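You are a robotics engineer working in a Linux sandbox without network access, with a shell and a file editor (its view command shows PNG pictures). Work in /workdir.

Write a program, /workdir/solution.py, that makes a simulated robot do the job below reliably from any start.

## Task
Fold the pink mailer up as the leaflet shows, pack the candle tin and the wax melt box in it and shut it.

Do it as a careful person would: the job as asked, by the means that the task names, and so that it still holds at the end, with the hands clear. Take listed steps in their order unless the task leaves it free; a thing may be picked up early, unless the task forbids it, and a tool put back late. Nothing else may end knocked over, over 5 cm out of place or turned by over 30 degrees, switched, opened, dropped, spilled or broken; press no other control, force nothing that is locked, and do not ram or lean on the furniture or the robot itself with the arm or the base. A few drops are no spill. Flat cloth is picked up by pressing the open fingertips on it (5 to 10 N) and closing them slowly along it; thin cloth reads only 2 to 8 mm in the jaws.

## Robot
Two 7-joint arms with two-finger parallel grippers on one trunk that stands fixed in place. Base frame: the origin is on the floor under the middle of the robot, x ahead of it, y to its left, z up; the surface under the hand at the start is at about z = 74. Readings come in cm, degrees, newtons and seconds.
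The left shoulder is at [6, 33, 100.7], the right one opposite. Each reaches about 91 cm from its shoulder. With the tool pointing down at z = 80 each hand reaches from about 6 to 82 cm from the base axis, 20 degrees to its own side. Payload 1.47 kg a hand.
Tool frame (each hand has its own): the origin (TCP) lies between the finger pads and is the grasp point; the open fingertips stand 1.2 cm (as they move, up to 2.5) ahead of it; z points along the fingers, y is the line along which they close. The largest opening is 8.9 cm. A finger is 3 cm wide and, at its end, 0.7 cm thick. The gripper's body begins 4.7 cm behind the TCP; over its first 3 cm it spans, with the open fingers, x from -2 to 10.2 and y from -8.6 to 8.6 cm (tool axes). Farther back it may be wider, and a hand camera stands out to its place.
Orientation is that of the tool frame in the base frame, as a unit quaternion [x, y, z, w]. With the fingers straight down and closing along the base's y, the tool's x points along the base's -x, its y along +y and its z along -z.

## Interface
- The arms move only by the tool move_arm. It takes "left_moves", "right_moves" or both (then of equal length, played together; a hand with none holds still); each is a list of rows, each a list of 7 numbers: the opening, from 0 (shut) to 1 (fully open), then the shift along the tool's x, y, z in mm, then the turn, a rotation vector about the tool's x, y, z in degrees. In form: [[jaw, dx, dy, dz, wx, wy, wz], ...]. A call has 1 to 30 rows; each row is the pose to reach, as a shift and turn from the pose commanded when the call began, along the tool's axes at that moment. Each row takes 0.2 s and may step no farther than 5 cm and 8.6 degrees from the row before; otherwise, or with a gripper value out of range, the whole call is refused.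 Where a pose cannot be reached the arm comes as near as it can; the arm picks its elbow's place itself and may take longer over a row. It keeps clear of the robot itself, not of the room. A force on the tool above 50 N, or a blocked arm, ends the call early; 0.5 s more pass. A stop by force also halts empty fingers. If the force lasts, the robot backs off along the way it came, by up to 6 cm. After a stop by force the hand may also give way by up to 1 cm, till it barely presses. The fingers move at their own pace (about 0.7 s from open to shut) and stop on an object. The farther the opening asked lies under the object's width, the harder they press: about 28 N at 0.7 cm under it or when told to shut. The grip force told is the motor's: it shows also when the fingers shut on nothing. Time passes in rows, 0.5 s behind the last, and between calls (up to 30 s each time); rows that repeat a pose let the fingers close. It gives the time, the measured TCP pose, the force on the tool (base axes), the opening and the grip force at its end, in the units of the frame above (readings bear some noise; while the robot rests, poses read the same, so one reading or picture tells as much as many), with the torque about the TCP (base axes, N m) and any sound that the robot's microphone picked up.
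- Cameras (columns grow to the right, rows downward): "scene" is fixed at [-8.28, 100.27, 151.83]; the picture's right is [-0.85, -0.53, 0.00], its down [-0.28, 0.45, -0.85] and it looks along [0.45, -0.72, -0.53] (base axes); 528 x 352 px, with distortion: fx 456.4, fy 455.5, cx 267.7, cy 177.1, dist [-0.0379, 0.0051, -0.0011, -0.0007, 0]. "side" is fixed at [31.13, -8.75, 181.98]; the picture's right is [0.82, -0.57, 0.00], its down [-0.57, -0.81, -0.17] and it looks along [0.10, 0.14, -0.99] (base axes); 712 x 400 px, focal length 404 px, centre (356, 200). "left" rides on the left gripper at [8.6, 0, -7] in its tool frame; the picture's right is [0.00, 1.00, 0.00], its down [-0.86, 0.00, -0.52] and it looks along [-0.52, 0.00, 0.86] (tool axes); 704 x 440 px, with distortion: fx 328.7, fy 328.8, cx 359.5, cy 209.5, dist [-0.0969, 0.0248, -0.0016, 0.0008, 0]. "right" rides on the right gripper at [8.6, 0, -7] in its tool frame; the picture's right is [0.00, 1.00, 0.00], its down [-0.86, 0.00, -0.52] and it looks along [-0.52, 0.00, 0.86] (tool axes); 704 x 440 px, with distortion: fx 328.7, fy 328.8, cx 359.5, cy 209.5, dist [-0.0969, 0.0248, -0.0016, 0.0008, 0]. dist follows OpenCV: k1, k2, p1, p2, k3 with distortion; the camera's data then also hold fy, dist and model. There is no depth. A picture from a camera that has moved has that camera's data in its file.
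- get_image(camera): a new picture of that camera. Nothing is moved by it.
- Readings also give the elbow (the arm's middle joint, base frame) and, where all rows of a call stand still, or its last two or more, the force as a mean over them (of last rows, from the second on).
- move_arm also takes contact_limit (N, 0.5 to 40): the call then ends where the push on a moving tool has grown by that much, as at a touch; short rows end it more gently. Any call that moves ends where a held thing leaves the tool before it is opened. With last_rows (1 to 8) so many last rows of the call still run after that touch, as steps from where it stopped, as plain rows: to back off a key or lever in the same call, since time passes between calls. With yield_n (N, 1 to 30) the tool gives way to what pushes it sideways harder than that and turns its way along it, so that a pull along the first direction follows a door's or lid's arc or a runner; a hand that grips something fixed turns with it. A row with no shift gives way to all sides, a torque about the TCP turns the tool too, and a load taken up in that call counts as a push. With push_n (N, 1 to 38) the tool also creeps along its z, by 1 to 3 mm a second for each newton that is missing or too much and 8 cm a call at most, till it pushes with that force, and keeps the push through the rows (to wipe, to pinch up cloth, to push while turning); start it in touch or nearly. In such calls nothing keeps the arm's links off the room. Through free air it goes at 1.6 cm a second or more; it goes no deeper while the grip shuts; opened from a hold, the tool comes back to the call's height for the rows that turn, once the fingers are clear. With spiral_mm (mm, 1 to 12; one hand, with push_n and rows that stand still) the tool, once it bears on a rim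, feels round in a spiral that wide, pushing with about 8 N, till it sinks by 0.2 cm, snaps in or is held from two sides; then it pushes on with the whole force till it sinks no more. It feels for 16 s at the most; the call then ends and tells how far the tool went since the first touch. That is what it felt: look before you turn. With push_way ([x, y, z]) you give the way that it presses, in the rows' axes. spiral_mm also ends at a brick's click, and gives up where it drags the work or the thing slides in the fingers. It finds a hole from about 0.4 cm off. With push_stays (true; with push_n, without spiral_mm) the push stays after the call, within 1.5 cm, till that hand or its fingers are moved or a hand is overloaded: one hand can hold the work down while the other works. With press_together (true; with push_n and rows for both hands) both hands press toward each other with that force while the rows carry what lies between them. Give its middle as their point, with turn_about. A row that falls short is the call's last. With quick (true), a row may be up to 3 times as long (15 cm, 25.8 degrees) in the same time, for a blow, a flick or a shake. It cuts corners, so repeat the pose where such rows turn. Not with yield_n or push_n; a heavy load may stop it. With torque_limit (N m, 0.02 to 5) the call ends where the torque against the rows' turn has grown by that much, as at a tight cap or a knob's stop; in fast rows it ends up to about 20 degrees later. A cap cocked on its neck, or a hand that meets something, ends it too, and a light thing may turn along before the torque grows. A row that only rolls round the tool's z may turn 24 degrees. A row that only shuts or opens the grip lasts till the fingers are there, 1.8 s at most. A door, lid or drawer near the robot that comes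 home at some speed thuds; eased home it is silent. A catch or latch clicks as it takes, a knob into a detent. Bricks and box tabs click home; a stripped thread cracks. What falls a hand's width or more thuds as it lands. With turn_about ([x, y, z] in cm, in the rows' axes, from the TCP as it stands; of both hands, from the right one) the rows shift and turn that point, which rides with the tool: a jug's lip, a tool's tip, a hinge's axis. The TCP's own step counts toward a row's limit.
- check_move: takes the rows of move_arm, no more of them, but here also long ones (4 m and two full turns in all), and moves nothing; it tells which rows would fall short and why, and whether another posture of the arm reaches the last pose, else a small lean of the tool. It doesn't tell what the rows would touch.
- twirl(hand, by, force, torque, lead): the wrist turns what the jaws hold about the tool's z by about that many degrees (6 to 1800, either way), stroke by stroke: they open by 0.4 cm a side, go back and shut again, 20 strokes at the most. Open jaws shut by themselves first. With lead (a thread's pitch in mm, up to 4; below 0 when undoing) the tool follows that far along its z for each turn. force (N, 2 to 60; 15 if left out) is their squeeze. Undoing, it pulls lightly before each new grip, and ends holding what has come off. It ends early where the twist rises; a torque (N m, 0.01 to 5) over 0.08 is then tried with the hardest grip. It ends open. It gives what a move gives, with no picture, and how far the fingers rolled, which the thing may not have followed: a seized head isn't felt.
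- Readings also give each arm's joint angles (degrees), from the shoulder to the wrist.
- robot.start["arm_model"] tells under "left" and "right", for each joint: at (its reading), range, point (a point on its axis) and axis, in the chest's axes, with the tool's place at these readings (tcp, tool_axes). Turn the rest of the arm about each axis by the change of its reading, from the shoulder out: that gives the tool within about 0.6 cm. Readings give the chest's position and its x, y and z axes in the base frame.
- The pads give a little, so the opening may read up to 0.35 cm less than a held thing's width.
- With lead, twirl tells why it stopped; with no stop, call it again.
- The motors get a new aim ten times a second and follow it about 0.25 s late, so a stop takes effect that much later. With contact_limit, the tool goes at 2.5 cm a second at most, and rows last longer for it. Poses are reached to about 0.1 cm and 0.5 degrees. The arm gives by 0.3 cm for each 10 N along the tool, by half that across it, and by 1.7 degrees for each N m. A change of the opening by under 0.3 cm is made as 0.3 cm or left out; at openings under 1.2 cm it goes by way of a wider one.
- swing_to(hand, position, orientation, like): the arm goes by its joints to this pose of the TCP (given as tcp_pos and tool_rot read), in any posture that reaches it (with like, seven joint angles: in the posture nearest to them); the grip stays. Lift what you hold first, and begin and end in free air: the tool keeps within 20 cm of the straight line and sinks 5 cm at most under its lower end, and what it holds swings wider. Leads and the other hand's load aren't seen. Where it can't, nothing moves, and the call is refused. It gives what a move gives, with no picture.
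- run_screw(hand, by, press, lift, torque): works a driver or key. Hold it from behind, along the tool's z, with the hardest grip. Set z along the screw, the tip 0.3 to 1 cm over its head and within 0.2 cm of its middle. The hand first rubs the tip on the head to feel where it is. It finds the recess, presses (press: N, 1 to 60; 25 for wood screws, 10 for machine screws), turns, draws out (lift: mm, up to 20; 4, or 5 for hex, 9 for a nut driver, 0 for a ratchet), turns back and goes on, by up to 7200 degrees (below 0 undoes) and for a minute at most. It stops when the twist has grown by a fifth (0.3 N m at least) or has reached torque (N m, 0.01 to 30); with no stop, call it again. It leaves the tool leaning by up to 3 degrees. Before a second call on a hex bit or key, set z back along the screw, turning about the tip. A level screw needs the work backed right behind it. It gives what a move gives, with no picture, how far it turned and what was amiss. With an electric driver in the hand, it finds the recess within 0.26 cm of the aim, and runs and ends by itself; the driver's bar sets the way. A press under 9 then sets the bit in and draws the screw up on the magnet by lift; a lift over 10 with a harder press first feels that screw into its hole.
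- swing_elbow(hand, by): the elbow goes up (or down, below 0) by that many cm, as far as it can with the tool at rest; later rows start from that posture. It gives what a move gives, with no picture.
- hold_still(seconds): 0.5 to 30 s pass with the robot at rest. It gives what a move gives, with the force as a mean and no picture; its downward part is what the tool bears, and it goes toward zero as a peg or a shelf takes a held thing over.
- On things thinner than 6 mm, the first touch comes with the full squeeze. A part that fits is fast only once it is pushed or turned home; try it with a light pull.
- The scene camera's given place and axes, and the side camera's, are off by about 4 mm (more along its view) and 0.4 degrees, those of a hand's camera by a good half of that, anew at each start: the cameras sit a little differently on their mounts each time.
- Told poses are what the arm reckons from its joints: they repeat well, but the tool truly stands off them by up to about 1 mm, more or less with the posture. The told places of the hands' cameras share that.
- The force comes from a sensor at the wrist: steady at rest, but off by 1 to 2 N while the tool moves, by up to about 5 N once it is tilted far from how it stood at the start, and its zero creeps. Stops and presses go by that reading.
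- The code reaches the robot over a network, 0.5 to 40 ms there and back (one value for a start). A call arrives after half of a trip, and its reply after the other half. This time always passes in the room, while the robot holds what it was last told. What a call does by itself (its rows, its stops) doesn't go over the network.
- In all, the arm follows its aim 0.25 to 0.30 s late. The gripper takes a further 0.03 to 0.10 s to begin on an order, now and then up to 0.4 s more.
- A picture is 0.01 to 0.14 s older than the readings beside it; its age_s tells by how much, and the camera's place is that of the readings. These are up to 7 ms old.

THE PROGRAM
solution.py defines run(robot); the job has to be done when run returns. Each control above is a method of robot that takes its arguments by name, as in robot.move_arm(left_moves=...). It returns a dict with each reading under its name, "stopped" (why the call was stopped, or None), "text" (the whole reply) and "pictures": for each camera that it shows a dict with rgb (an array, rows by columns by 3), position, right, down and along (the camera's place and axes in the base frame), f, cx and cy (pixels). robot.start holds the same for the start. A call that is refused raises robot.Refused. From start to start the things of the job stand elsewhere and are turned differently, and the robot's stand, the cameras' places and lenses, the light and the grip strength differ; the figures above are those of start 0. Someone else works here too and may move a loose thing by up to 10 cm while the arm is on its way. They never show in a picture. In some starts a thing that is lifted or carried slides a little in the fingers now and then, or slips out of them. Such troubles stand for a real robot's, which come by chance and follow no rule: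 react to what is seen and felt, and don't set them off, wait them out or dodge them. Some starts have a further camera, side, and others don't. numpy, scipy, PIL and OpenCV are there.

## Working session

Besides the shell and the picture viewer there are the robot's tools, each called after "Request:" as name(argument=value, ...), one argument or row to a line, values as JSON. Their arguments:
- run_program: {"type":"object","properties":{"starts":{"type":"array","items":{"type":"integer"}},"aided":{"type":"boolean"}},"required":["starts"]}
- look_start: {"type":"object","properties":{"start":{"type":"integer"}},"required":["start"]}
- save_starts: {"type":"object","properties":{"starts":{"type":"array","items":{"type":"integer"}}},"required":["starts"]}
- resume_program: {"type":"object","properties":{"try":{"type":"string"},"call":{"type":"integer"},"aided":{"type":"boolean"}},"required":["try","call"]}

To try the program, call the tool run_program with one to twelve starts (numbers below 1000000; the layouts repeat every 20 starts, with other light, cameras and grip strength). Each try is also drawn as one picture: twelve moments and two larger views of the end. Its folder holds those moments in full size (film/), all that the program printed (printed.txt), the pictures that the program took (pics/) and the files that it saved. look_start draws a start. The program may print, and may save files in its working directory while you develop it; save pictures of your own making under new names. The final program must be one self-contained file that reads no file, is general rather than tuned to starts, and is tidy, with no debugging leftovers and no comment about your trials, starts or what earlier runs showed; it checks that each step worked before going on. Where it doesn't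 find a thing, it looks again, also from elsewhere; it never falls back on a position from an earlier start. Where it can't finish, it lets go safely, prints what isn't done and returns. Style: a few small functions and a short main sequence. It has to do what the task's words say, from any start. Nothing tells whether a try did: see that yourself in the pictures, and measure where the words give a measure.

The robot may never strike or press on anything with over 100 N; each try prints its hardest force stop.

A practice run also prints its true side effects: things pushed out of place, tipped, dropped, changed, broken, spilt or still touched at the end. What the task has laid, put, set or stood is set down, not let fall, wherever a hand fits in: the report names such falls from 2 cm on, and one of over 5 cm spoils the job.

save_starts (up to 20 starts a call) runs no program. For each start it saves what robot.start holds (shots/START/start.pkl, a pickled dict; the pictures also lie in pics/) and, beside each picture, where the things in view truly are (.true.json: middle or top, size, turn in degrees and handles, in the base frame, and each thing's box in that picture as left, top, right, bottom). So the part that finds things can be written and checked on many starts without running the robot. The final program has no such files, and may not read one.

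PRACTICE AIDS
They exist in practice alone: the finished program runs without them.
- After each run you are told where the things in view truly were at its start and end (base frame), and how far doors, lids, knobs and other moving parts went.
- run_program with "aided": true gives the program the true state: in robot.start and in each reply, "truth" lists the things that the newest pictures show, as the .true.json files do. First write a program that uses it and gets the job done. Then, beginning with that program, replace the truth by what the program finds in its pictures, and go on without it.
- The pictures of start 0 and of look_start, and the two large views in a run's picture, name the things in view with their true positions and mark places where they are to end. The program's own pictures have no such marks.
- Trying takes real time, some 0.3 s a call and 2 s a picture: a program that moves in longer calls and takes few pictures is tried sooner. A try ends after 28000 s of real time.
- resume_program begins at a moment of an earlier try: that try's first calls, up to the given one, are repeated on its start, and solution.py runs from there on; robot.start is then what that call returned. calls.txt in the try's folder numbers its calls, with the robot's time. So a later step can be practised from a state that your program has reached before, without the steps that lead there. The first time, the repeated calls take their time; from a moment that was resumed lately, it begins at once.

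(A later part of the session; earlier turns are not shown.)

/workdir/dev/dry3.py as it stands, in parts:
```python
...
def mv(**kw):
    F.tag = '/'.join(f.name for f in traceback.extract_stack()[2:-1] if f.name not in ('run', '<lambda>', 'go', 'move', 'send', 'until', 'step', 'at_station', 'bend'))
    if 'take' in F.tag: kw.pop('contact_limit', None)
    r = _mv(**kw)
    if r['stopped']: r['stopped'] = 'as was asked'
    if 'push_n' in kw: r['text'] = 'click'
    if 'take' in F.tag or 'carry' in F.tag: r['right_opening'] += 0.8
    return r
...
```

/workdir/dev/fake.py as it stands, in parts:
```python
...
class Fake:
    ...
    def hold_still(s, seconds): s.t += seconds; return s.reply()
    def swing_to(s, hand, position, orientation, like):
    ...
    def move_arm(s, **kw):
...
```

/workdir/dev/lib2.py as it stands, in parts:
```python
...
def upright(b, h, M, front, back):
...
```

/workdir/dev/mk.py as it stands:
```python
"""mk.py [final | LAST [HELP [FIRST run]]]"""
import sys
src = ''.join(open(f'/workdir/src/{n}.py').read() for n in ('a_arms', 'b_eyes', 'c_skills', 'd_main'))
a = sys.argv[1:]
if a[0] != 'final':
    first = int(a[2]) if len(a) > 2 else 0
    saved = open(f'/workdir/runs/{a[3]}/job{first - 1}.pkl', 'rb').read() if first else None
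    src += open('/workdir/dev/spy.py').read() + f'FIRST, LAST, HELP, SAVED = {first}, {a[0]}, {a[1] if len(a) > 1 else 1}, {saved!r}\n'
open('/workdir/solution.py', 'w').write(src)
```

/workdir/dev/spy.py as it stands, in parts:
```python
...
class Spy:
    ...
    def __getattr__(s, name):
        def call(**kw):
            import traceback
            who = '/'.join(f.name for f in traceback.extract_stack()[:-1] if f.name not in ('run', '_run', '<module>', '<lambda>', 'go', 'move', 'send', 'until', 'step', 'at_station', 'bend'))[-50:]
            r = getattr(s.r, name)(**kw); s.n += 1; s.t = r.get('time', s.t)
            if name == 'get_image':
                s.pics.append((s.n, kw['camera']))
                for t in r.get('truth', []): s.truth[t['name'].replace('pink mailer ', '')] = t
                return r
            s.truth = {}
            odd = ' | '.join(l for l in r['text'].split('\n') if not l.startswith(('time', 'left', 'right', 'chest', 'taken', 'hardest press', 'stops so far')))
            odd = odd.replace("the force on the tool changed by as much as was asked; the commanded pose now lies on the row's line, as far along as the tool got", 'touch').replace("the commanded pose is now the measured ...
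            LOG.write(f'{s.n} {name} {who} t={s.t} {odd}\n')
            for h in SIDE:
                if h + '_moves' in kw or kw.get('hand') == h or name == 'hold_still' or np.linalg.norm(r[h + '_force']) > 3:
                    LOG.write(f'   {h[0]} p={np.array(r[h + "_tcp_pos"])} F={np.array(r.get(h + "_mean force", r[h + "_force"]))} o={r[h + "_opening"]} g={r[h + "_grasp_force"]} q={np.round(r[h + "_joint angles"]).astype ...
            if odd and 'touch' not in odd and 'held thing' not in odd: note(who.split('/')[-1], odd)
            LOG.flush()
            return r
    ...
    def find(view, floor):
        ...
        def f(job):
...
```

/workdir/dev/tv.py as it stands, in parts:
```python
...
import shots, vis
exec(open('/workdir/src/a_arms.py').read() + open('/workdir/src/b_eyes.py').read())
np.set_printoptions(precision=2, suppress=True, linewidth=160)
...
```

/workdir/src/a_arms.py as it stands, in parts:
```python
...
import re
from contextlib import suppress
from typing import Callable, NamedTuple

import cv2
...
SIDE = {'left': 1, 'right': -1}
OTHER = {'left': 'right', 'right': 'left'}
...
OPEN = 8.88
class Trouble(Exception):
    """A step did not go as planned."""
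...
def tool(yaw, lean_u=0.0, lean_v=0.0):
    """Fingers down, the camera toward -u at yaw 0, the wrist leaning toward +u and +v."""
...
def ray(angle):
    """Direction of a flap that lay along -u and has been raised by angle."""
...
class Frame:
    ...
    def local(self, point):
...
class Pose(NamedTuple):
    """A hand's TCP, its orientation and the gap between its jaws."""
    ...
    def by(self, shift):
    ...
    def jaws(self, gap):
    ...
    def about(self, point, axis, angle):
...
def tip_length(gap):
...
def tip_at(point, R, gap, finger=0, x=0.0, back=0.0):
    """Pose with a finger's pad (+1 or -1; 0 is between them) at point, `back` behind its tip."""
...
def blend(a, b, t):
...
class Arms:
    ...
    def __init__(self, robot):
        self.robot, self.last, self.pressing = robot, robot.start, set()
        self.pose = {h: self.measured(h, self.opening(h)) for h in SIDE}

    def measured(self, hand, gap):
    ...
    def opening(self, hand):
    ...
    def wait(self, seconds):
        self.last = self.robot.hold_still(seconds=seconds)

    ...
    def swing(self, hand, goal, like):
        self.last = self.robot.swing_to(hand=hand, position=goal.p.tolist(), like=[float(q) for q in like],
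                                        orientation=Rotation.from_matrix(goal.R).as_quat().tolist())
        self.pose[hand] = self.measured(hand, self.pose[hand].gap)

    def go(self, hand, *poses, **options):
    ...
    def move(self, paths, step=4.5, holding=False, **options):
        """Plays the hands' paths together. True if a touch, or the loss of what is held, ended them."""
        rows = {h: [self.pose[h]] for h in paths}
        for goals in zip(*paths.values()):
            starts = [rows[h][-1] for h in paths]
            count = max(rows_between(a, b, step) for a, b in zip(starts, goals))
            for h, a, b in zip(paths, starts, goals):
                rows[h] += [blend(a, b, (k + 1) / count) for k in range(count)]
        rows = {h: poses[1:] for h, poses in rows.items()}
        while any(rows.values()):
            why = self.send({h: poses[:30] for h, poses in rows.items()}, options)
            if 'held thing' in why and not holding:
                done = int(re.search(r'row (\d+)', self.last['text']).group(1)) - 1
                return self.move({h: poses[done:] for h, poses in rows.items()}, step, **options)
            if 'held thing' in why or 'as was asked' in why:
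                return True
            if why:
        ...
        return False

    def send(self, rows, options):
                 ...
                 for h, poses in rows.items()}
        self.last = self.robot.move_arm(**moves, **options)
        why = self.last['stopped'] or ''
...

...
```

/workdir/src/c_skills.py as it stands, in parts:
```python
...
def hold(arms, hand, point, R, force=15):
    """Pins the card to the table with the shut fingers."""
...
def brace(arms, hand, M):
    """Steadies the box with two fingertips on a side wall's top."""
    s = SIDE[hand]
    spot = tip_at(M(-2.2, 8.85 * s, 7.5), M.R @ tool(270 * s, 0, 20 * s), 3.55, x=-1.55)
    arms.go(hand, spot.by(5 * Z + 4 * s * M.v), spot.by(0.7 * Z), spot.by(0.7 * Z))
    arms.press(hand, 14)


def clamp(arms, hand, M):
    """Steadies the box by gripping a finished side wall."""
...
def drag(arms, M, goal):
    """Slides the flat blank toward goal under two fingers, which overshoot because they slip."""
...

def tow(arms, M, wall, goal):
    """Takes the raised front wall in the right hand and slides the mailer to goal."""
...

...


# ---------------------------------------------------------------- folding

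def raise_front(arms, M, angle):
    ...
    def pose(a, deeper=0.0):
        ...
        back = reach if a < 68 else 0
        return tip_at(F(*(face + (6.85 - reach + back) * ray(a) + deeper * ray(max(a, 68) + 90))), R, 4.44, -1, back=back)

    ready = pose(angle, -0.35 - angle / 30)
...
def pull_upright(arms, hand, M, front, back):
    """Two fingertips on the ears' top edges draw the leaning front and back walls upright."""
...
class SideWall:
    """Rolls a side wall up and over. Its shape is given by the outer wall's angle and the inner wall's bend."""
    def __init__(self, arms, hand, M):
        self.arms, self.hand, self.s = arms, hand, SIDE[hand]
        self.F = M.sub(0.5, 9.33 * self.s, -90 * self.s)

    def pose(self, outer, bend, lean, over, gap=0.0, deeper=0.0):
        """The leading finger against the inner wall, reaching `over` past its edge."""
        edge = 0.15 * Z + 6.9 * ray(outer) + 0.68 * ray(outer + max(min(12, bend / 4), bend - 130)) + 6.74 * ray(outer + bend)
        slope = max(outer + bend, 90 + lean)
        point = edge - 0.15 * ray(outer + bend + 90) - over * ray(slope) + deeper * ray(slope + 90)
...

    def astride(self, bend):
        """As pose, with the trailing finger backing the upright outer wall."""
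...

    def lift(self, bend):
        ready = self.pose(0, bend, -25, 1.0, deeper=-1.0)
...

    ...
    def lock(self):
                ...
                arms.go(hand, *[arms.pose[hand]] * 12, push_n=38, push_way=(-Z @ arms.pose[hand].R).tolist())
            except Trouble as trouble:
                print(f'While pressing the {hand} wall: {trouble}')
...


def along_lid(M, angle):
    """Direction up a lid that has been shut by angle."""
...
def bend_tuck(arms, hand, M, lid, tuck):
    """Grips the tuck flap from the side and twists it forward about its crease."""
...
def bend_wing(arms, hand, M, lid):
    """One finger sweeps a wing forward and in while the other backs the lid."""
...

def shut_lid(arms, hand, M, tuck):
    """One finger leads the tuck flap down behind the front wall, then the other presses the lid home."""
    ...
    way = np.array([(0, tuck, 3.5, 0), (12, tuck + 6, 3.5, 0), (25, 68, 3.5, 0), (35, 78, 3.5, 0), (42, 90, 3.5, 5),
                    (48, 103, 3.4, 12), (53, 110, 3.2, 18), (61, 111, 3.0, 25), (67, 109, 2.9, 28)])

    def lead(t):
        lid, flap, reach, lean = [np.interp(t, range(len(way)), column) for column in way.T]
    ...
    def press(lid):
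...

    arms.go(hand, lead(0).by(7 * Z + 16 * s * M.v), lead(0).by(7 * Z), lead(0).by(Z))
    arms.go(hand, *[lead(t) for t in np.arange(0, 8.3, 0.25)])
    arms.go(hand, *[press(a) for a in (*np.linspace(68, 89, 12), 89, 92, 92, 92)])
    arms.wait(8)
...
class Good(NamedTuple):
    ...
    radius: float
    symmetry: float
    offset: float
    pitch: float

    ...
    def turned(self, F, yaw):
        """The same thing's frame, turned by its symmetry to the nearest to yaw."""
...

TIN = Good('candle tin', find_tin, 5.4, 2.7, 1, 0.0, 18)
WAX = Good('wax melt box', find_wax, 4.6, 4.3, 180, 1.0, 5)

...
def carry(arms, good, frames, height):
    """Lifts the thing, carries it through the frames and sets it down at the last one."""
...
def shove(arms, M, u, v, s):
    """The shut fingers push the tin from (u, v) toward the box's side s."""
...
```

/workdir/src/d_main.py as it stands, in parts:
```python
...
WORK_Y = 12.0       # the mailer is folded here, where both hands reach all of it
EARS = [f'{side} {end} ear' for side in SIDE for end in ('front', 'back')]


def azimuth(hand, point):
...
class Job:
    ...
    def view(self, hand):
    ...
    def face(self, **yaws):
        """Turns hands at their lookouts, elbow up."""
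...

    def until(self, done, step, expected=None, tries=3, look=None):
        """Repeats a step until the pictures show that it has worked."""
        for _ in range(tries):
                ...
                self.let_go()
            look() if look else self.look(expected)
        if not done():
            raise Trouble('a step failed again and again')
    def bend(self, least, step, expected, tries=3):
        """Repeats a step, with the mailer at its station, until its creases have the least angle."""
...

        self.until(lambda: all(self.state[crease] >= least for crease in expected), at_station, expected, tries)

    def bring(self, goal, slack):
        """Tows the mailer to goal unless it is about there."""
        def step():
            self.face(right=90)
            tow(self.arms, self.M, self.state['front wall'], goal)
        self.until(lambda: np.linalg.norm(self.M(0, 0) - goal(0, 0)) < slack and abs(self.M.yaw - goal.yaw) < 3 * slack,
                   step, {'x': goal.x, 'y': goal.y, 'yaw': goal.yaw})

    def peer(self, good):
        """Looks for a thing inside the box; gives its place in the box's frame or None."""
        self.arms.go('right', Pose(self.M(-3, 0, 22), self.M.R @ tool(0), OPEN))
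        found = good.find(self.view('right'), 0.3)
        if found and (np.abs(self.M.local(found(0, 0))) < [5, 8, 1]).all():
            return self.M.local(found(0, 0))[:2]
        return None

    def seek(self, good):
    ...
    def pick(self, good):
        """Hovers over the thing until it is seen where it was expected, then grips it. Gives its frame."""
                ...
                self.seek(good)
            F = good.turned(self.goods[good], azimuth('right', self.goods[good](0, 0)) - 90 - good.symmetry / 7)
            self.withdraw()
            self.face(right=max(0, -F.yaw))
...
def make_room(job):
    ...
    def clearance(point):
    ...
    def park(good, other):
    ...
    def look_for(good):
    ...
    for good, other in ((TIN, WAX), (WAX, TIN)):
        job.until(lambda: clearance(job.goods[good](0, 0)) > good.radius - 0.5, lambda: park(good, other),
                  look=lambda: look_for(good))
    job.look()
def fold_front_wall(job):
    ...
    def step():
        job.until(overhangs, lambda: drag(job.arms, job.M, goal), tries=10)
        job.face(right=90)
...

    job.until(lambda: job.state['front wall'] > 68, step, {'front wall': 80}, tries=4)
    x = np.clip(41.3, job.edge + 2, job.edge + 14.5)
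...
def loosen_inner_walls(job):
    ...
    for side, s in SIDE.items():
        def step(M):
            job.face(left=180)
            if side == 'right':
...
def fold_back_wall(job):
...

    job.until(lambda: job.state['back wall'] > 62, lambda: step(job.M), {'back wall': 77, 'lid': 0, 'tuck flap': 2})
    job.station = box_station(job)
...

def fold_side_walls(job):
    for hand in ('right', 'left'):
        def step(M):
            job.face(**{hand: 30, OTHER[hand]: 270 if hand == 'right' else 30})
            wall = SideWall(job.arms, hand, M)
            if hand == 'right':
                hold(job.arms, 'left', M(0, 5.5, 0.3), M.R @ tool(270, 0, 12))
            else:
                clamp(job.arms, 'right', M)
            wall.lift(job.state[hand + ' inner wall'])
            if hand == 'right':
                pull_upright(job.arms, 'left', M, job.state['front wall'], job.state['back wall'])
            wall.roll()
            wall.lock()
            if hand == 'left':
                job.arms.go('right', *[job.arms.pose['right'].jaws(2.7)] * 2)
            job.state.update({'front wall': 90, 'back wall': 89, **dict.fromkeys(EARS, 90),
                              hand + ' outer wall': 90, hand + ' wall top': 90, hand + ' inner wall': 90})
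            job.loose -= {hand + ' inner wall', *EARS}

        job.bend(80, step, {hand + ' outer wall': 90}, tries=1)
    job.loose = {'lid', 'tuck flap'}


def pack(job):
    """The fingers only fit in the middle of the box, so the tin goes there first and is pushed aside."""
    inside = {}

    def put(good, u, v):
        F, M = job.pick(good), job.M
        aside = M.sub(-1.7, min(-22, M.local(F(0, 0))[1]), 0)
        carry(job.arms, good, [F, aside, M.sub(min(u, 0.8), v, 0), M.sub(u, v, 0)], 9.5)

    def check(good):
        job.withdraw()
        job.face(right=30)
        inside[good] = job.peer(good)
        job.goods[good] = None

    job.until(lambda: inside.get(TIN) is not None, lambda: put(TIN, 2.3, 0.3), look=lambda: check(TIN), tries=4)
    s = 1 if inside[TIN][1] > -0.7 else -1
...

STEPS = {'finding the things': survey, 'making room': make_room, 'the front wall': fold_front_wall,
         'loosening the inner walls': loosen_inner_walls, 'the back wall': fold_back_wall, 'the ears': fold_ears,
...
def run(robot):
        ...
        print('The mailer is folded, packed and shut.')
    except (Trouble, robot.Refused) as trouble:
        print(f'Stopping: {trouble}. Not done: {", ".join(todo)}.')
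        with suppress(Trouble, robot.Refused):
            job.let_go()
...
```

```bash
cd /workdir; cp -r src src_055; python3 - <<'E'
import re
def sub(path, old, new):
    s = open(path).read(); assert s.count(old) == 1, (path, old, s.count(old)); open(path, 'w').write(s.replace(old, new))
A, C, D = 'src/a_arms.py', 'src/c_skills.py', 'src/d_main.py'
sub(A, "from contextlib import suppress\n", "from contextlib import suppress\nfrom functools import partial\n")
sub(A, """        self.robot, self.last, self.pressing = robot, robot.start, set()
        self.pose = {h: self.measured(h, self.opening(h)) for h in SIDE}
""", """        self.robot, self.last, self.pressing, self.clicks = robot, robot.start, set(), 0
        self.pose = {h: self.measured(h, self.opening(h)) for h in SIDE}

    def call(self, control, **arguments):
        try:
            self.last = control(**arguments)
        except self.robot.Refused as refusal:
            raise Trouble(refusal) from None
        self.clicks += self.last['text'].count('click')
""")
sub(A, "        self.last = self.robot.hold_still(seconds=seconds)", "        self.call(self.robot.hold_still, seconds=seconds)")
sub(A, """        self.last = self.robot.swing_to(hand=hand, position=goal.p.tolist(), like=[float(q) for q in like],
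                                        orientation=Rotation.from_matrix(goal.R).as_quat().tolist())
""", """        self.call(self.robot.swing_to, hand=hand, position=goal.p.tolist(), like=[float(q) for q in like],
                  orientation=Rotation.from_matrix(goal.R).as_quat().tolist())
""")
sub(A, "        self.last = self.robot.move_arm(**moves, **options)", "        self.call(self.robot.move_arm, **moves, **options)")
sub(A, """                rows[h] += [blend(a, b, (k + 1) / count) for k in range(count)]
""", """                rows[h] += [blend(a, b, (k + 1) / count) for k in range(count)]
                rows[h] += [b] * 2 * (count > 3)        # the arm needs a moment to settle after a long way
""")
sub(C, """    s = SIDE[hand]
    spot = tip_at(M(0.5, 9 * s, 3.5), M.R @ tool(0, -15), 3.5)
""", """    spot = tip_at(M(0.5, 9 * SIDE[hand], 3.5), M.R @ tool(0, -15), 3.5)
""")
s = open(C).read(); a, b = s.index('def tow('), s.index('# ---------------------------------------------------------------- folding')
s = s[:a] + '''def on_front_wall(M, hand, wall):
    return tip_at(M(-5.65, 3.2 * SIDE[hand], 0.15) + 4.3 * M.R @ ray(wall), M.R @ tool(270, wall - 90), 0)


def seize_front(arms, hand, M, wall):
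    """Grips the raised front wall, coming from the front to keep clear of the lid."""
    grip = on_front_wall(M, hand, wall)
    above = grip.by(4.5 * M.R @ ray(wall)).jaws(3.8)
    arms.go(hand, above.by(3 * Z - 3 * M.u), above, grip.jaws(3.8), grip, grip)
    if arms.opening(hand) < 0.12:
        raise Trouble('the fingers missed the front wall')


def release_front(arms, hand):
    loose = arms.pose[hand].jaws(3)
    above = loose.by(-4.5 * loose.R @ Z)
    arms.go(hand, loose, loose, above, above.by(3 * Z - 3 * X))


def tow(arms, M, wall, goal):
    """Slides the mailer to goal by its front wall."""
    seize_front(arms, 'right', M, wall)
    arms.go('right', on_front_wall(goal, 'right', wall), step=1.2)
    release_front(arms, 'right')


''' + s[b:]
a, b = s.index('    def lift(self, bend):'), s.index('def along_lid(')
s = s[:a] + '''    def lift(self, outer, bend):
        """Gets behind the inner wall's raised edge and pushes the whole wall up."""
        def pose(a, deeper):
            return self.pose(a, np.interp(a, [outer, 70], [bend, 60]), np.interp(a, [0, 30], [-25, -35]),
                             np.interp(a, [0, 25], [1.0, 2.5]), np.interp(a, [30, 70], [0, 6.4]), deeper)

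        sweep = [pose(a, 0.15) for a in (*range(3, 24, 3), *np.linspace(24, 90, 10), 90) if a > outer]
        self.arms.go(self.hand, *[pose(outer, -1).by(h * Z) for h in (9, 2, 0.6)], pose(outer, 0), *sweep)
        self.arms.go(self.hand, *[self.astride(b) for b in (*range(68, 111, 7), 110)])

    def catch(self, outer):
        """Stands a rolled wall up again that has sprung half open."""
        way = [self.astride(110).about(self.F(0, 0, 0.15), self.F.v, a - 90) for a in np.linspace(outer - 10, 90, 12)]
        self.arms.go(self.hand, way[0].by(-8 * way[0].R @ Z), *way)

    def roll(self):
        p, R, gap = self.astride(150)
        high = self.F.local(p + R @ Z * tip_length(gap))[2]
        pinch = [tip_at(self.F(max(w, 1) / 2 - 0.15, 0, h), R, w) for w, h in np.linspace((gap, high), (0.75, 2.7), 7)]
        self.arms.go(self.hand, *[self.astride(b) for b in np.linspace(110, 150, 7)[1:]], *pinch, pinch[-1])
        if self.arms.opening(self.hand) < 0.85:
            raise Trouble('the wall is not in the jaws')

    def lock(self):
        """Presses the wall's top with the palm until both tabs click into the base; eases off if they stick."""
        arms, hand = self.arms, self.hand
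        for k in range(12):
            if arms.clicks >= self.clicks + 2:
                break
            if k and k % 2 == 0:
                arms.lift(hand, 1.4)
            arms.go(hand, *[arms.pose[hand]] * 12, holding=True, push_n=38, push_way=(-Z @ arms.pose[hand].R).tolist())
        eased = arms.pose[hand].by(0.8 * Z)
        arms.go(hand, eased, *[eased.jaws(2.7)] * 2)


''' + s[b:]
s = s.replace("self.arms, self.hand, self.s = arms, hand, SIDE[hand]", "self.arms, self.hand, self.s, self.clicks = arms, hand, SIDE[hand], arms.clicks")
s = s.replace("""        edge = 0.15 * Z + 6.9 * ray(outer) + 0.68 * ray(outer + max(min(12, bend / 4), bend - 130)) + 6.74 * ray(outer + bend)
""", """        top = max(min(12, bend / 4), bend - 130)
        edge = 0.15 * Z + 6.9 * ray(outer) + 0.68 * ray(outer + top) + 6.74 * ray(outer + bend)
""")
s = s.replace("def shut_lid(arms, hand, M, tuck):", "def shut_lid(arms, hand, M, start, tuck):")
s = s.replace("""                    (48, 103, 3.4, 12), (53, 110, 3.2, 18), (61, 111, 3.0, 25), (67, 109, 2.9, 28)])
""", """                    (48, 103, 3.4, 12), (53, 110, 3.2, 18), (61, 111, 3.0, 25), (67, 109, 2.9, 28)])
    way[:, :2] = np.maximum(way[:, :2], [start, tuck])
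""")
s = s.replace("""    arms.go(hand, lead(0).by(7 * Z + 16 * s * M.v), lead(0).by(7 * Z), lead(0).by(Z))
    arms.go(hand, *[lead(t) for t in np.arange(0, 8.3, 0.25)])
""", """    if start < 68:
        arms.go(hand, lead(0).by(7 * Z + 16 * s * M.v), lead(0).by(7 * Z), lead(0).by(Z))
        arms.go(hand, *[lead(t) for t in np.arange(0, 8.3, 0.25)])
    else:
        arms.go(hand, press(68).by(5 * Z))
""")
open(C, 'w').write(s)

sub(D, '''    def until(self, done, step, expected=None, tries=3, look=None):
        """Repeats a step until the pictures show that it has worked."""''', '''    def until(self, done, step, look, tries=3):
        """Repeats a step until a look shows that it has worked."""''')
sub(D, "            look() if look else self.look(expected)\n", "            look()\n")
sub(D, "        self.until(lambda: all(self.state[crease] >= least for crease in expected), at_station, expected, tries)",
       "        self.until(lambda: all(self.state[crease] >= least for crease in expected), at_station,\n                   partial(self.look, expected), tries)")
sub(D, "step, {'x': goal.x, 'y': goal.y, 'yaw': goal.yaw})", "step, partial(self.look, {'x': goal.x, 'y': goal.y, 'yaw': goal.yaw}))")
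sub(D, """        job.until(lambda: clearance(job.goods[good](0, 0)) > good.radius - 0.5, lambda: park(good, other),
                  look=lambda: look_for(good))""", """        job.until(lambda: clearance(job.goods[good](0, 0)) > good.radius - 0.5, partial(park, good, other),
                  partial(look_for, good), tries=4)""")
sub(D, "lambda: drag(job.arms, job.M, goal), tries=10)", "lambda: drag(job.arms, job.M, goal), job.look, tries=10)")
sub(D, "step, {'front wall': 80}, tries=4)", "step, partial(job.look, {'front wall': 80}), tries=4)")
sub(D, """    def step(M):
        if job.state['back wall'] < 10:""", """    def step():
        if job.state['back wall'] < 10:""")
sub(D, "lambda: step(job.M), {'back wall': 77, 'lid': 0, 'tuck flap': 2})", "step, partial(job.look, {'back wall': 77, 'lid': 0, 'tuck flap': 2}))")
s = open(D).read()
a, b = s.index('def fold_side_walls('), s.index('STEPS = {')
s = s[:a] + '''def fold_side_walls(job):
    """While the first wall is rolled over its ears, the other hand pulls the end walls upright."""
    def step(hand, M):
        arms, state, wall = job.arms, job.state, SideWall(job.arms, hand, M)
        job.face(**{hand: 30, OTHER[hand]: 270 if hand == 'right' else 30})
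        if hand == 'right':
            hold(arms, 'left', M(0, 5.5, 0.3), M.R @ tool(270, 0, 12))
        else:
            clamp(arms, 'right', M)
        outer = state[hand + ' outer wall']
        if outer > 38:
            wall.catch(outer)
        else:
            wall.lift(outer * (outer > 6), state[hand + ' inner wall'])
        if hand == 'right':
            pull_upright(arms, 'left', M, state['front wall'], state['back wall'])
        wall.roll()
        state.update({hand + ' wall top': 90, hand + ' inner wall': 90})
        job.loose -= {hand + ' inner wall', hand + ' front ear', hand + ' back ear'}
        wall.lock()
        if hand == 'left':
            arms.go('right', *[arms.pose['right'].jaws(2.7)] * 2)

    for hand in ('right', 'left'):
        job.bend(80, partial(step, hand), {hand + ' outer wall': 90, 'front wall': 90, 'back wall': 89})
        job.state.update({hand + ' front ear': 90, hand + ' back ear': 90})
    job.state.update({'front wall': 90, 'back wall': 89, 'left outer wall': 90, 'right outer wall': 90})
    job.loose = {'lid', 'tuck flap'}


def pack(job):
    """The fingers only fit in the middle of the box, so the tin goes there first and is pushed aside."""
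    inside = {}

    def put(good, u, v):
        F, M = job.pick(good), job.M
        aside = M.sub(-1.7, min(-22, M.local(F(0, 0))[1]), 0)
        carry(job.arms, good, [F, aside, M.sub(min(u, 0.8), v, 0), M.sub(u, v, 0)], 9.5)

    def stow_tin():
        if inside.get(TIN):
            shove(job.arms, job.M, *inside[TIN], 1 if inside[TIN][1] > -0.7 else -1)
        else:
            put(TIN, 2.3, 0.3)

    def check(good):
        job.look()
        inside[good], job.goods[good] = job.peer(good), None

    job.until(lambda: inside.get(TIN) and abs(inside[TIN][1]) > 4.6, stow_tin, partial(check, TIN), tries=7)
    job.until(lambda: inside.get(WAX), partial(put, WAX, -0.5, -0.6 * np.sign(inside[TIN][1])),
              partial(check, WAX), tries=4)
    job.look()


def fold_lid_flaps(job):
    def tuck(M):
        brace(job.arms, 'left', M)
        bend_tuck(job.arms, 'right', M, job.state['lid'], job.state['tuck flap'])

    def wing(hand, M):
        job.face(right=270 if hand == 'right' else 90)
        seize_front(job.arms, OTHER[hand], M, 90)
        bend_wing(job.arms, hand, M, job.state['lid'])
        release_front(job.arms, OTHER[hand])

    job.bend(42, tuck, {'tuck flap': 56})
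    for hand in ('right', 'left'):
        job.bend(85, partial(wing, hand), {hand + ' lid wing': 94})


def shut(job):
    def step():
        brace(job.arms, 'right', job.M)
        shut_lid(job.arms, 'left', job.M, job.state['lid'], job.state['tuck flap'])

    job.bring(job.station, 2.2)
    job.loose = set()
    job.until(lambda: job.state['lid'] > 84, step, partial(job.look, {'lid': 90, 'tuck flap': 90}))


''' + s[b:]
s = s.replace("""        self.arms.go('right', Pose(self.M(-3, 0, 22), self.M.R @ tool(0), OPEN))
        found = good.find(self.view('right'), 0.3)
        if found and (np.abs(self.M.local(found(0, 0))) < [5, 8, 1]).all():
            return self.M.local(found(0, 0))[:2]
        return None
""", """        self.face(right=30)
        for v in (0, 3, -3):
            self.arms.go('right', Pose(self.M(-3, v, 22), self.M.R @ tool(0), OPEN))
            found = good.find(self.view('right'), 0.3)
            if found and (np.abs(self.M.local(found(0, 0))) < [5, 8, 1]).all():
                return tuple(self.M.local(found(0, 0))[:2])
        return None
""")
s = s.replace("EARS = [f'{side} {end} ear' for side in SIDE for end in ('front', 'back')]\n", "")
s = s.replace("""    except (Trouble, robot.Refused) as trouble:""", "    except Trouble as trouble:").replace("with suppress(Trouble, robot.Refused):", "with suppress(Trouble):")
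s = s.replace("""            F = good.turned(self.goods[good], azimuth('right', self.goods[good](0, 0)) - 90 - good.symmetry / 7)
""", """            F = good.turned(self.goods[good], azimuth('right', self.goods[good](0, 0)) + good.heading)
""")
open(D, 'w').write(s)
sub(C, "    symmetry: float\n", "    symmetry: float\n    heading: float      # the hand's preferred yaw, from the arm's direction\n")
sub(C, "5.4, 2.7, 1, 0.0, 18)", "5.4, 2.7, 1, -90, 0.0, 18)")
sub(C, "4.6, 4.3, 180, 1.0, 5)", "4.6, 4.3, 180, -116, 1.0, 5)")
sub('dev/spy.py', "if f.name not in ('run', '_run',", "if f.name not in ('f', 'call', '_run_module_as_main', '_run_code', 'run', '_run',")
E
grep -n "after the right\|pull_upright" src/*.py | head; awk 'length>120{print FILENAME": "FNR": "length}' src/*.py
```

```text
src/c_skills.py:174:def pull_upright(arms, hand, M, front, back):
src/d_main.py:267:            pull_upright(arms, 'left', M, state['front wall'], state['back wall'])
src/c_skills.py: 74: 122
```

```bash
cd /workdir; python3 - <<'E'
def sub(path, old, new):
    s = open(path).read(); assert s.count(old) == 1, (path, old, s.count(old)); open(path, 'w').write(s.replace(old, new))
A, C, D = 'src/a_arms.py', 'src/c_skills.py', 'src/d_main.py'
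sub(D, """        state.update({hand + ' wall top': 90, hand + ' inner wall': 90})
        job.loose -= {hand + ' inner wall', hand + ' front ear', hand + ' back ear'}
""", """        hidden = {f'{hand} {part}' for part in ('wall top', 'inner wall', 'front ear', 'back ear')}
        state.update(dict.fromkeys([*hidden, 'front wall', 'back wall'], 90))
        job.loose -= hidden
""")
sub(D, """        job.bend(80, partial(step, hand), {hand + ' outer wall': 90, 'front wall': 90, 'back wall': 89})
        job.state.update({hand + ' front ear': 90, hand + ' back ear': 90})
""", """        job.bend(80, partial(step, hand), {hand + ' outer wall': 90})
""")
sub(C, """        return tip_at(F(*(face + (6.85 - reach + back) * ray(a) + deeper * ray(max(a, 68) + 90))), R, 4.44, -1, back=back)
""", """        point = face + (6.85 - reach + back) * ray(a) + deeper * ray(max(a, 68) + 90)
        return tip_at(F(*point), R, 4.44, -1, back=back)
""")
sub('dev/dry3.py', "if 'push_n' in kw: r['text'] = 'click'", "if 'push_n' in kw: r['text'] = 'click, click'\n    if 'roll' in F.tag: r['left_opening'] = r['right_opening'] = 0.95")
E
for n in 3 15; do python3 dev/dry3.py $n | cut -c1-170 | tail -32; done
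```

```text
  carried candle tin -57 53.3 -25.0
  carried wax melt box -47 58.3 -15.0
   !27 fold_front_wall/raise_front/call t=84 hands 3.4 back
   !28 fold_front_wall/raise_front/call t=93 hands 3.9 back
   !98 fold_side_walls/lift/call t=372 right j7 margin 0
   !99 fold_side_walls/lift/call t=374 right j1 margin 2
   !104 fold_side_walls/roll/call t=386 right j1 margin 1
   !105 fold_side_walls/lock/call t=388 right j1 margin 1
   !106 fold_side_walls/lock/call t=390 right j1 margin 2
   !109 fold_side_walls/lift/call t=409 left j7 margin 1
  carried candle tin -80 43.6 12.3
   !128 pack/stow_tin/shove/shove/call t=468 hands 2.9 back
  carried wax melt box -20 40.8 11.4
   !157 fold_lid_flaps/wing/bend_wing/call t=567 hands 3.5 link-1
   !158 fold_lid_flaps/wing/bend_wing/call t=575 hands 3.6 link-1
   !168 shut/shut_lid/call t=602 hands 3.2 back
   !169 shut/shut_lid/call t=611 hands 3.2 back
   !170 shut/look/withdraw/call t=614 hands 3.2 back
The mailer is folded, packed and shut.
3 t 613.8000000000006 calls 170
  carried candle tin -68 62.5 -14.0
   !18 fold_front_wall/raise_front/call t=64 hands 3.8 back
   !19 fold_front_wall/raise_front/call t=65 hands 3.4 back
   !20 fold_front_wall/raise_front/call t=74 hands 3.9 back
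   !90 fold_side_walls/lift/call t=354 right j7 margin 0
   !101 fold_side_walls/lift/call t=390 left j7 margin 0
   !107 fold_side_walls/look/withdraw/call t=404 left j1 margin 5
  carried candle tin -71 48.8 12.3
   !120 pack/stow_tin/shove/shove/call t=448 hands 2.9 back
  carried wax melt box -82 46.0 11.4
   !149 fold_lid_flaps/wing/bend_wing/call t=551 hands 3.5 link-1
   !150 fold_lid_flaps/wing/bend_wing/call t=559 hands 3.6 link-1
   !160 shut/shut_lid/call t=586 hands 3.2 back
   !161 shut/shut_lid/call t=595 hands 3.2 back
   !162 shut/look/withdraw/call t=598 hands 3.2 back
The mailer is folded, packed and shut.
15 t 598.0000000000005 calls 162
```

```bash
cd /workdir; python3 dev/mk.py 9 1
```

```text
(no output)
```

Request:
run_program(
  starts=[0,1,2,4,5,6,7,8,10,15],
  aided=true,
)

```text
start 0: the program ran to its end; ended at 759 s after 303 calls; force stops 2, the hardest at 50 N; side effects: none; picture: runs/056_start0/film.png
truly, at the start (base frame, cm): pink mailer middle [34.8, 12.0, 74.1], turned -102.0 degrees; candle tin middle [42.7, -19.0, 75.3], turned -169.0 degrees; pink mailer inside top [35.2, 11.9, 74.3], turned -102.0 degrees; wax melt box middle [35.7, -30.7, 75.0], turned -170.0 degrees; pink mailer left back ear middle [46.0, 21.4, 74.1], turned to 0.0 degrees (shut 90.0, open 0.0); pink mailer left lid wing middle [54.7, 18.7, 74.1], turned to 0.0 degrees (shut 90.0, open 0.0); pink mailer left outer wall middle [37.5, 24.5, 74.1], turned to -0.0 degrees (shut 90.0, open 0.0); pink mailer back wall middle [43.7, 10.1, 74.1], turned to -0.0 degrees (shut 90.0, open 0.0); pink mailer left wall top middle [38.3, 28.2, 74.1], turned to 0.0 degrees (shut 90.0, open 0.0); pink mailer lid middle [52.4, 8.2, 74.1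], turned to -0.0 degrees (shut 90.0, open 0.0); pink mailer left inner wall middle [39.0, 31.9, 74.1], turned to 0.0 degrees (shut 90.0, open 0.0); pink mailer tuck flap middle [60.8, 6.4, 74.1], turned to -0.0 degrees (shut 90.0, open 0.0); pink mailer left front ear middle [28.4, 25.1, 74.1], turned to -0.0 degrees (shut 90.0, open 0.0); grooved post middle [48.6, -54.0, 80.8], turned -90.0 degrees; lantern roof middle [59.9, -48.0, 76.7], turned -90.0 degrees; grooved post middle [44.1, -54.0, 80.8], turned -90.0 degrees
truly, at the end (base frame, cm): pink mailer middle [41.4, 12.2, 74.1], turned -90.0 degrees; candle tin middle [44.1, 17.4, 75.6], turned -48.0 degrees; pink mailer inside top [41.8, 12.2, 74.3], turned -90.0 degrees; wax melt box middle [40.9, 11.7, 75.3], turned 0.0 degrees; pink mailer left wall top middle [41.4, 21.3, 81.1], turned to 82.3 degrees (shut 90.0, open 0.0); pink mailer right wall top middle [41.4, 3.2, 81.1], turned to 80.2 degrees (shut 90.0, open 0.0); pink mailer left lid wing middle [41.5, 20.3, 78.4], turned to 92.3 degrees (shut 90.0, open 0.0); pink mailer left outer wall middle [41.4, 21.6, 77.6], turned to 89.6 degrees (shut 90.0, open 0.0); pink mailer right lid wing middle [41.5, 4.1, 78.4], turned to 92.4 degrees (shut 90.0, open 0.0); pink mailer left inner wall middle [41.4, 20.9, 77.7], turned to 97.1 degrees (shut 90.0, open 0.0); pink mailer left front ear middle [38.2, 21.2, 77.5], turned to 89.5 degrees (shut 90.0, open 0.0); pink mailer right outer wall middle [41.4, 2.9, 77.6], turned to 89.7 degrees (shut 90.0, open 0.0); pink mailer right inner wall middle [41.4, 3.6, 77.8], turned to 99.1 degrees (shut 90.0, open 0.0); pink mailer right front ear middle [38.2, 3.2, 77.5], turned to 89.5 degrees (shut 90.0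, open 0.0); pink mailer left back ear middle [44.5, 21.2, 77.4], turned to 89.5 degrees (shut 90.0, open 0.0); pink mailer right back ear middle [44.5, 3.2, 77.4], turned to 89.5 degrees (shut 90.0, open 0.0)
truly, parts that move: pink mailer left back ear turns from 90 (shut) to 0 (open) degrees: 0 at the start, -1.2 to 150 on the way, 89.5 at the end; pink mailer left lid wing turns from 90 (shut) to 0 (open) degrees: 0 at the start, -1.4 to 160.9 on the way, 92.3 at the end; pink mailer left outer wall turns from 90 (shut) to 0 (open) degrees: -0 at the start, -0.1 to 90.4 on the way, 89.6 at the end; pink mailer back wall turns from 90 (shut) to 0 (open) degrees: -0 at the start, -0 to 136.8 on the way, 91 at the end; pink mailer left wall top turns from 90 (shut) to 0 (open) degrees: 0 at the start, -0.6 to 84.1 on the way, 82.3 at the end; pink mailer lid turns from 90 (shut) to 0 (open) degrees: -0 at the start, -1.1 to 90.2 on the way, 90.2 at the end; pink mailer left inner wall turns from 90 (shut) to 0 (open) degrees: 0 at the start, 0 to 121.6 on the way, 97.1 at the end; pink mailer tuck flap turns from 90 (shut) to 0 (open) degrees: -0 at the start, -39.1 to 114.2 on the way, 89.5 at the end
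Setback: stopped in row 13 (right hand): the force on the tool passed its limit at 50 N (the readings are from after the stop); the commanded pose is now the measured one
Setback: stopped in row 6 (left hand): the force on the tool passed its limit at 50 N (the readings are from after the stop); the commanded pose is now the measured one
The mailer is folded, packed and shut.

start 1: the program ran to its end; ended at 969 s after 501 calls; force stops 1, the hardest at 59 N; side effects: none; picture: runs/056_start1/film.png
truly, at the start (base frame, cm): pink mailer middle [37.1, 20.9, 74.1], turned -58.0 degrees; candle tin middle [31.9, -3.4, 75.3], turned -163.0 degrees; pink mailer inside top [37.5, 21.1, 74.3], turned -58.0 degrees; wax melt box middle [61.8, 5.3, 75.0], turned -104.0 degrees; pink mailer left lid wing middle [46.7, 39.5, 74.1], turned to 0.0 degrees (shut 90.0, open 0.0); pink mailer lid middle [52.4, 30.4, 74.1], turned to -0.0 degrees (shut 90.0, open 0.0); pink mailer left back ear middle [38.7, 35.4, 74.1], turned to 0.0 degrees (shut 90.0, open 0.0); pink mailer tuck flap middle [59.7, 34.9, 74.1], turned to -0.0 degrees (shut 90.0, open 0.0); pink mailer right inner wall middle [47.8, 3.6, 74.1], turned to 0.0 degrees (shut 90.0, open 0.0); pink mailer right wall top middle [45.9, 6.8, 74.1], turned to 0.0 degrees (shut 90.0, open 0.0); pink mailer back wall middle [44.9, 25.7, 74.1], turned to -0.0 degrees (shut 90.0, open 0.0); pink mailer right front ear middle [35.6, 6.4, 74.1], turned to -0.0 degrees (shut 90.0, open 0.0); pink mailer right outer wall middle [43.9, 10.0, 74.1], turned to -0.0 degrees (shut 90.0, open 0.0); red pillar candle middle [35.9, -29.0, 77.5], turned 90.0 degrees; pink mailer left outer wall middle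 [30.4, 31.7, 74.1], turned to -0.0 degrees (shut 90.0, open 0.0); pink mailer left wall top middle [28.4, 35.0, 74.1], turned to 0.0 degrees (shut 90.0, open 0.0)
truly, at the end (base frame, cm): pink mailer middle [41.1, 12.0, 74.1], turned -89.0 degrees; candle tin middle [52.9, -24.6, 75.3], turned -139.0 degrees; pink mailer inside top [41.5, 12.0, 74.3], turned -89.0 degrees; wax melt box middle [58.1, -14.8, 75.0], turned -20.0 degrees; pink mailer left lid wing middle [47.0, 22.8, 86.5], turned to -1.4 degrees (shut 90.0, open 0.0); pink mailer right lid wing middle [47.2, 1.3, 86.5], turned to 0.2 degrees (shut 90.0, open 0.0); pink mailer left wall top middle [41.0, 21.0, 81.0], turned to 92.8 degrees (shut 90.0, open 0.0); pink mailer tuck flap middle [47.3, 12.1, 95.1], turned to 1.2 degrees (shut 90.0, open 0.0); pink mailer right wall top middle [41.2, 3.0, 81.1], turned to 85.2 degrees (shut 90.0, open 0.0); pink mailer left outer wall middle [41.0, 21.3, 77.6], turned to 89.6 degrees (shut 90.0, open 0.0); pink mailer right outer wall middle [41.2, 2.6, 77.6], turned to 89.6 degrees (shut 90.0, open 0.0); pink mailer left front ear middle [37.9, 20.9, 77.4], turned to 89.5 degrees (shut 90.0, open 0.0); pink mailer left inner wall middle [41.0, 20.6, 77.6], turned to 86.6 degrees (shut 90.0, open 0.0); pink mailer lid middle [47.0, 12.1, 86.5], turned to -1.2 degrees (shut 90.0, open 0.0); pink mailer right inner wall middle [41.2, 3.3, 77.7], turned to 94.2 degrees (shut 90.0, open 0.0); pink mailer right front ear middle [38.1, 2.9, 77.4], turned to 89.5 degrees (shut 90.0, open 0.0)
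truly, parts that move: pink mailer left lid wing turns from 90 (shut) to 0 (open) degrees: 0 at the start, -1.5 to 0.2 on the way, -1.4 at the end; pink mailer lid turns from 90 (shut) to 0 (open) degrees: -0 at the start, -1.5 to 7.2 on the way, -1.2 at the end; pink mailer left back ear turns from 90 (shut) to 0 (open) degrees: 0 at the start, -1.3 to 148.1 on the way, 89.5 at the end; pink mailer tuck flap turns from 90 (shut) to 0 (open) degrees: -0 at the start, -37.9 to 72.2 on the way, 1.2 at the end; pink mailer right inner wall turns from 90 (shut) to 0 (open) degrees: 0 at the start, 0 to 124.8 on the way, 94.2 at the end; pink mailer right wall top turns from 90 (shut) to 0 (open) degrees: 0 at the start, -0.6 to 87.8 on the way, 85.2 at the end; pink mailer back wall turns from 90 (shut) to 0 (open) degrees: -0 at the start, -0 to 136.3 on the way, 89.2 at the end; pink mailer right front ear turns from 90 (shut) to 0 (open) degrees: -0 at the start, -4.2 to 139.9 on the way, 89.5 at the end
Setback: stopped in row 8 (left hand): the force on the tool passed its limit at 59 N (the readings are from after the stop); the commanded pose is now the measured one
Setback: the candle tin is nowhere to be seen
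Setback: the candle tin is nowhere to be seen
Setback: the candle tin is nowhere to be seen
Setback: the candle tin is nowhere to be seen
Setback: the candle tin is nowhere to be seen
Setback: the candle tin is nowhere to be seen
Setback: the candle tin is nowhere to be seen
Stopping: a step failed again and again. Not done: packing, the wings and the tuck flap, shutting the lid.

start 2: the program ran to its end; ended at 801 s after 325 calls; force stops 2, the hardest at 50 N; side effects: none; picture: runs/056_start2/film.png
truly, at the start (base frame, cm): pink mailer middle [37.0, 17.2, 74.1], turned -124.0 degrees; candle tin middle [37.6, -17.4, 75.3], turned -113.0 degrees; pink mailer inside top [37.4, 17.0, 74.3], turned -124.0 degrees; wax melt box middle [57.3, -11.2, 75.0], turned -14.0 degrees; pink mailer left outer wall middle [44.2, 27.9, 74.1], turned to -0.0 degrees (shut 90.0, open 0.0); pink mailer left wall top middle [46.3, 31.0, 74.1], turned to 0.0 degrees (shut 90.0, open 0.0); pink mailer left back ear middle [50.9, 21.8, 74.1], turned to 0.0 degrees (shut 90.0, open 0.0); pink mailer left inner wall middle [48.3, 34.1, 74.1], turned to 0.0 degrees (shut 90.0, open 0.0); pink mailer left front ear middle [36.0, 31.8, 74.1], turned to -0.0 degrees (shut 90.0, open 0.0); pink mailer back wall middle [44.6, 12.2, 74.1], turned to -0.0 degrees (shut 90.0, open 0.0); pink mailer left lid wing middle [58.0, 16.2, 74.1], turned to 0.0 degrees (shut 90.0, open 0.0); pink mailer front wall middle [29.5, 22.3, 74.1], turned to 0.0 degrees (shut 90.0, open 0.0); pink mailer lid middle [52.1, 7.2, 74.1], turned to -0.0 degrees (shut 90.0, open 0.0); pink mailer right lid wing middle [46.1, -1.7, 74.1], turned to 0.0 degrees (shut 90.0, open 0.0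); pink mailer right back ear middle [38.1, 2.7, 74.1], turned to 0.0 degrees (shut 90.0, open 0.0); pink mailer right inner wall middle [25.8, 0.4, 74.1], turned to 0.0 degrees (shut 90.0, open 0.0)
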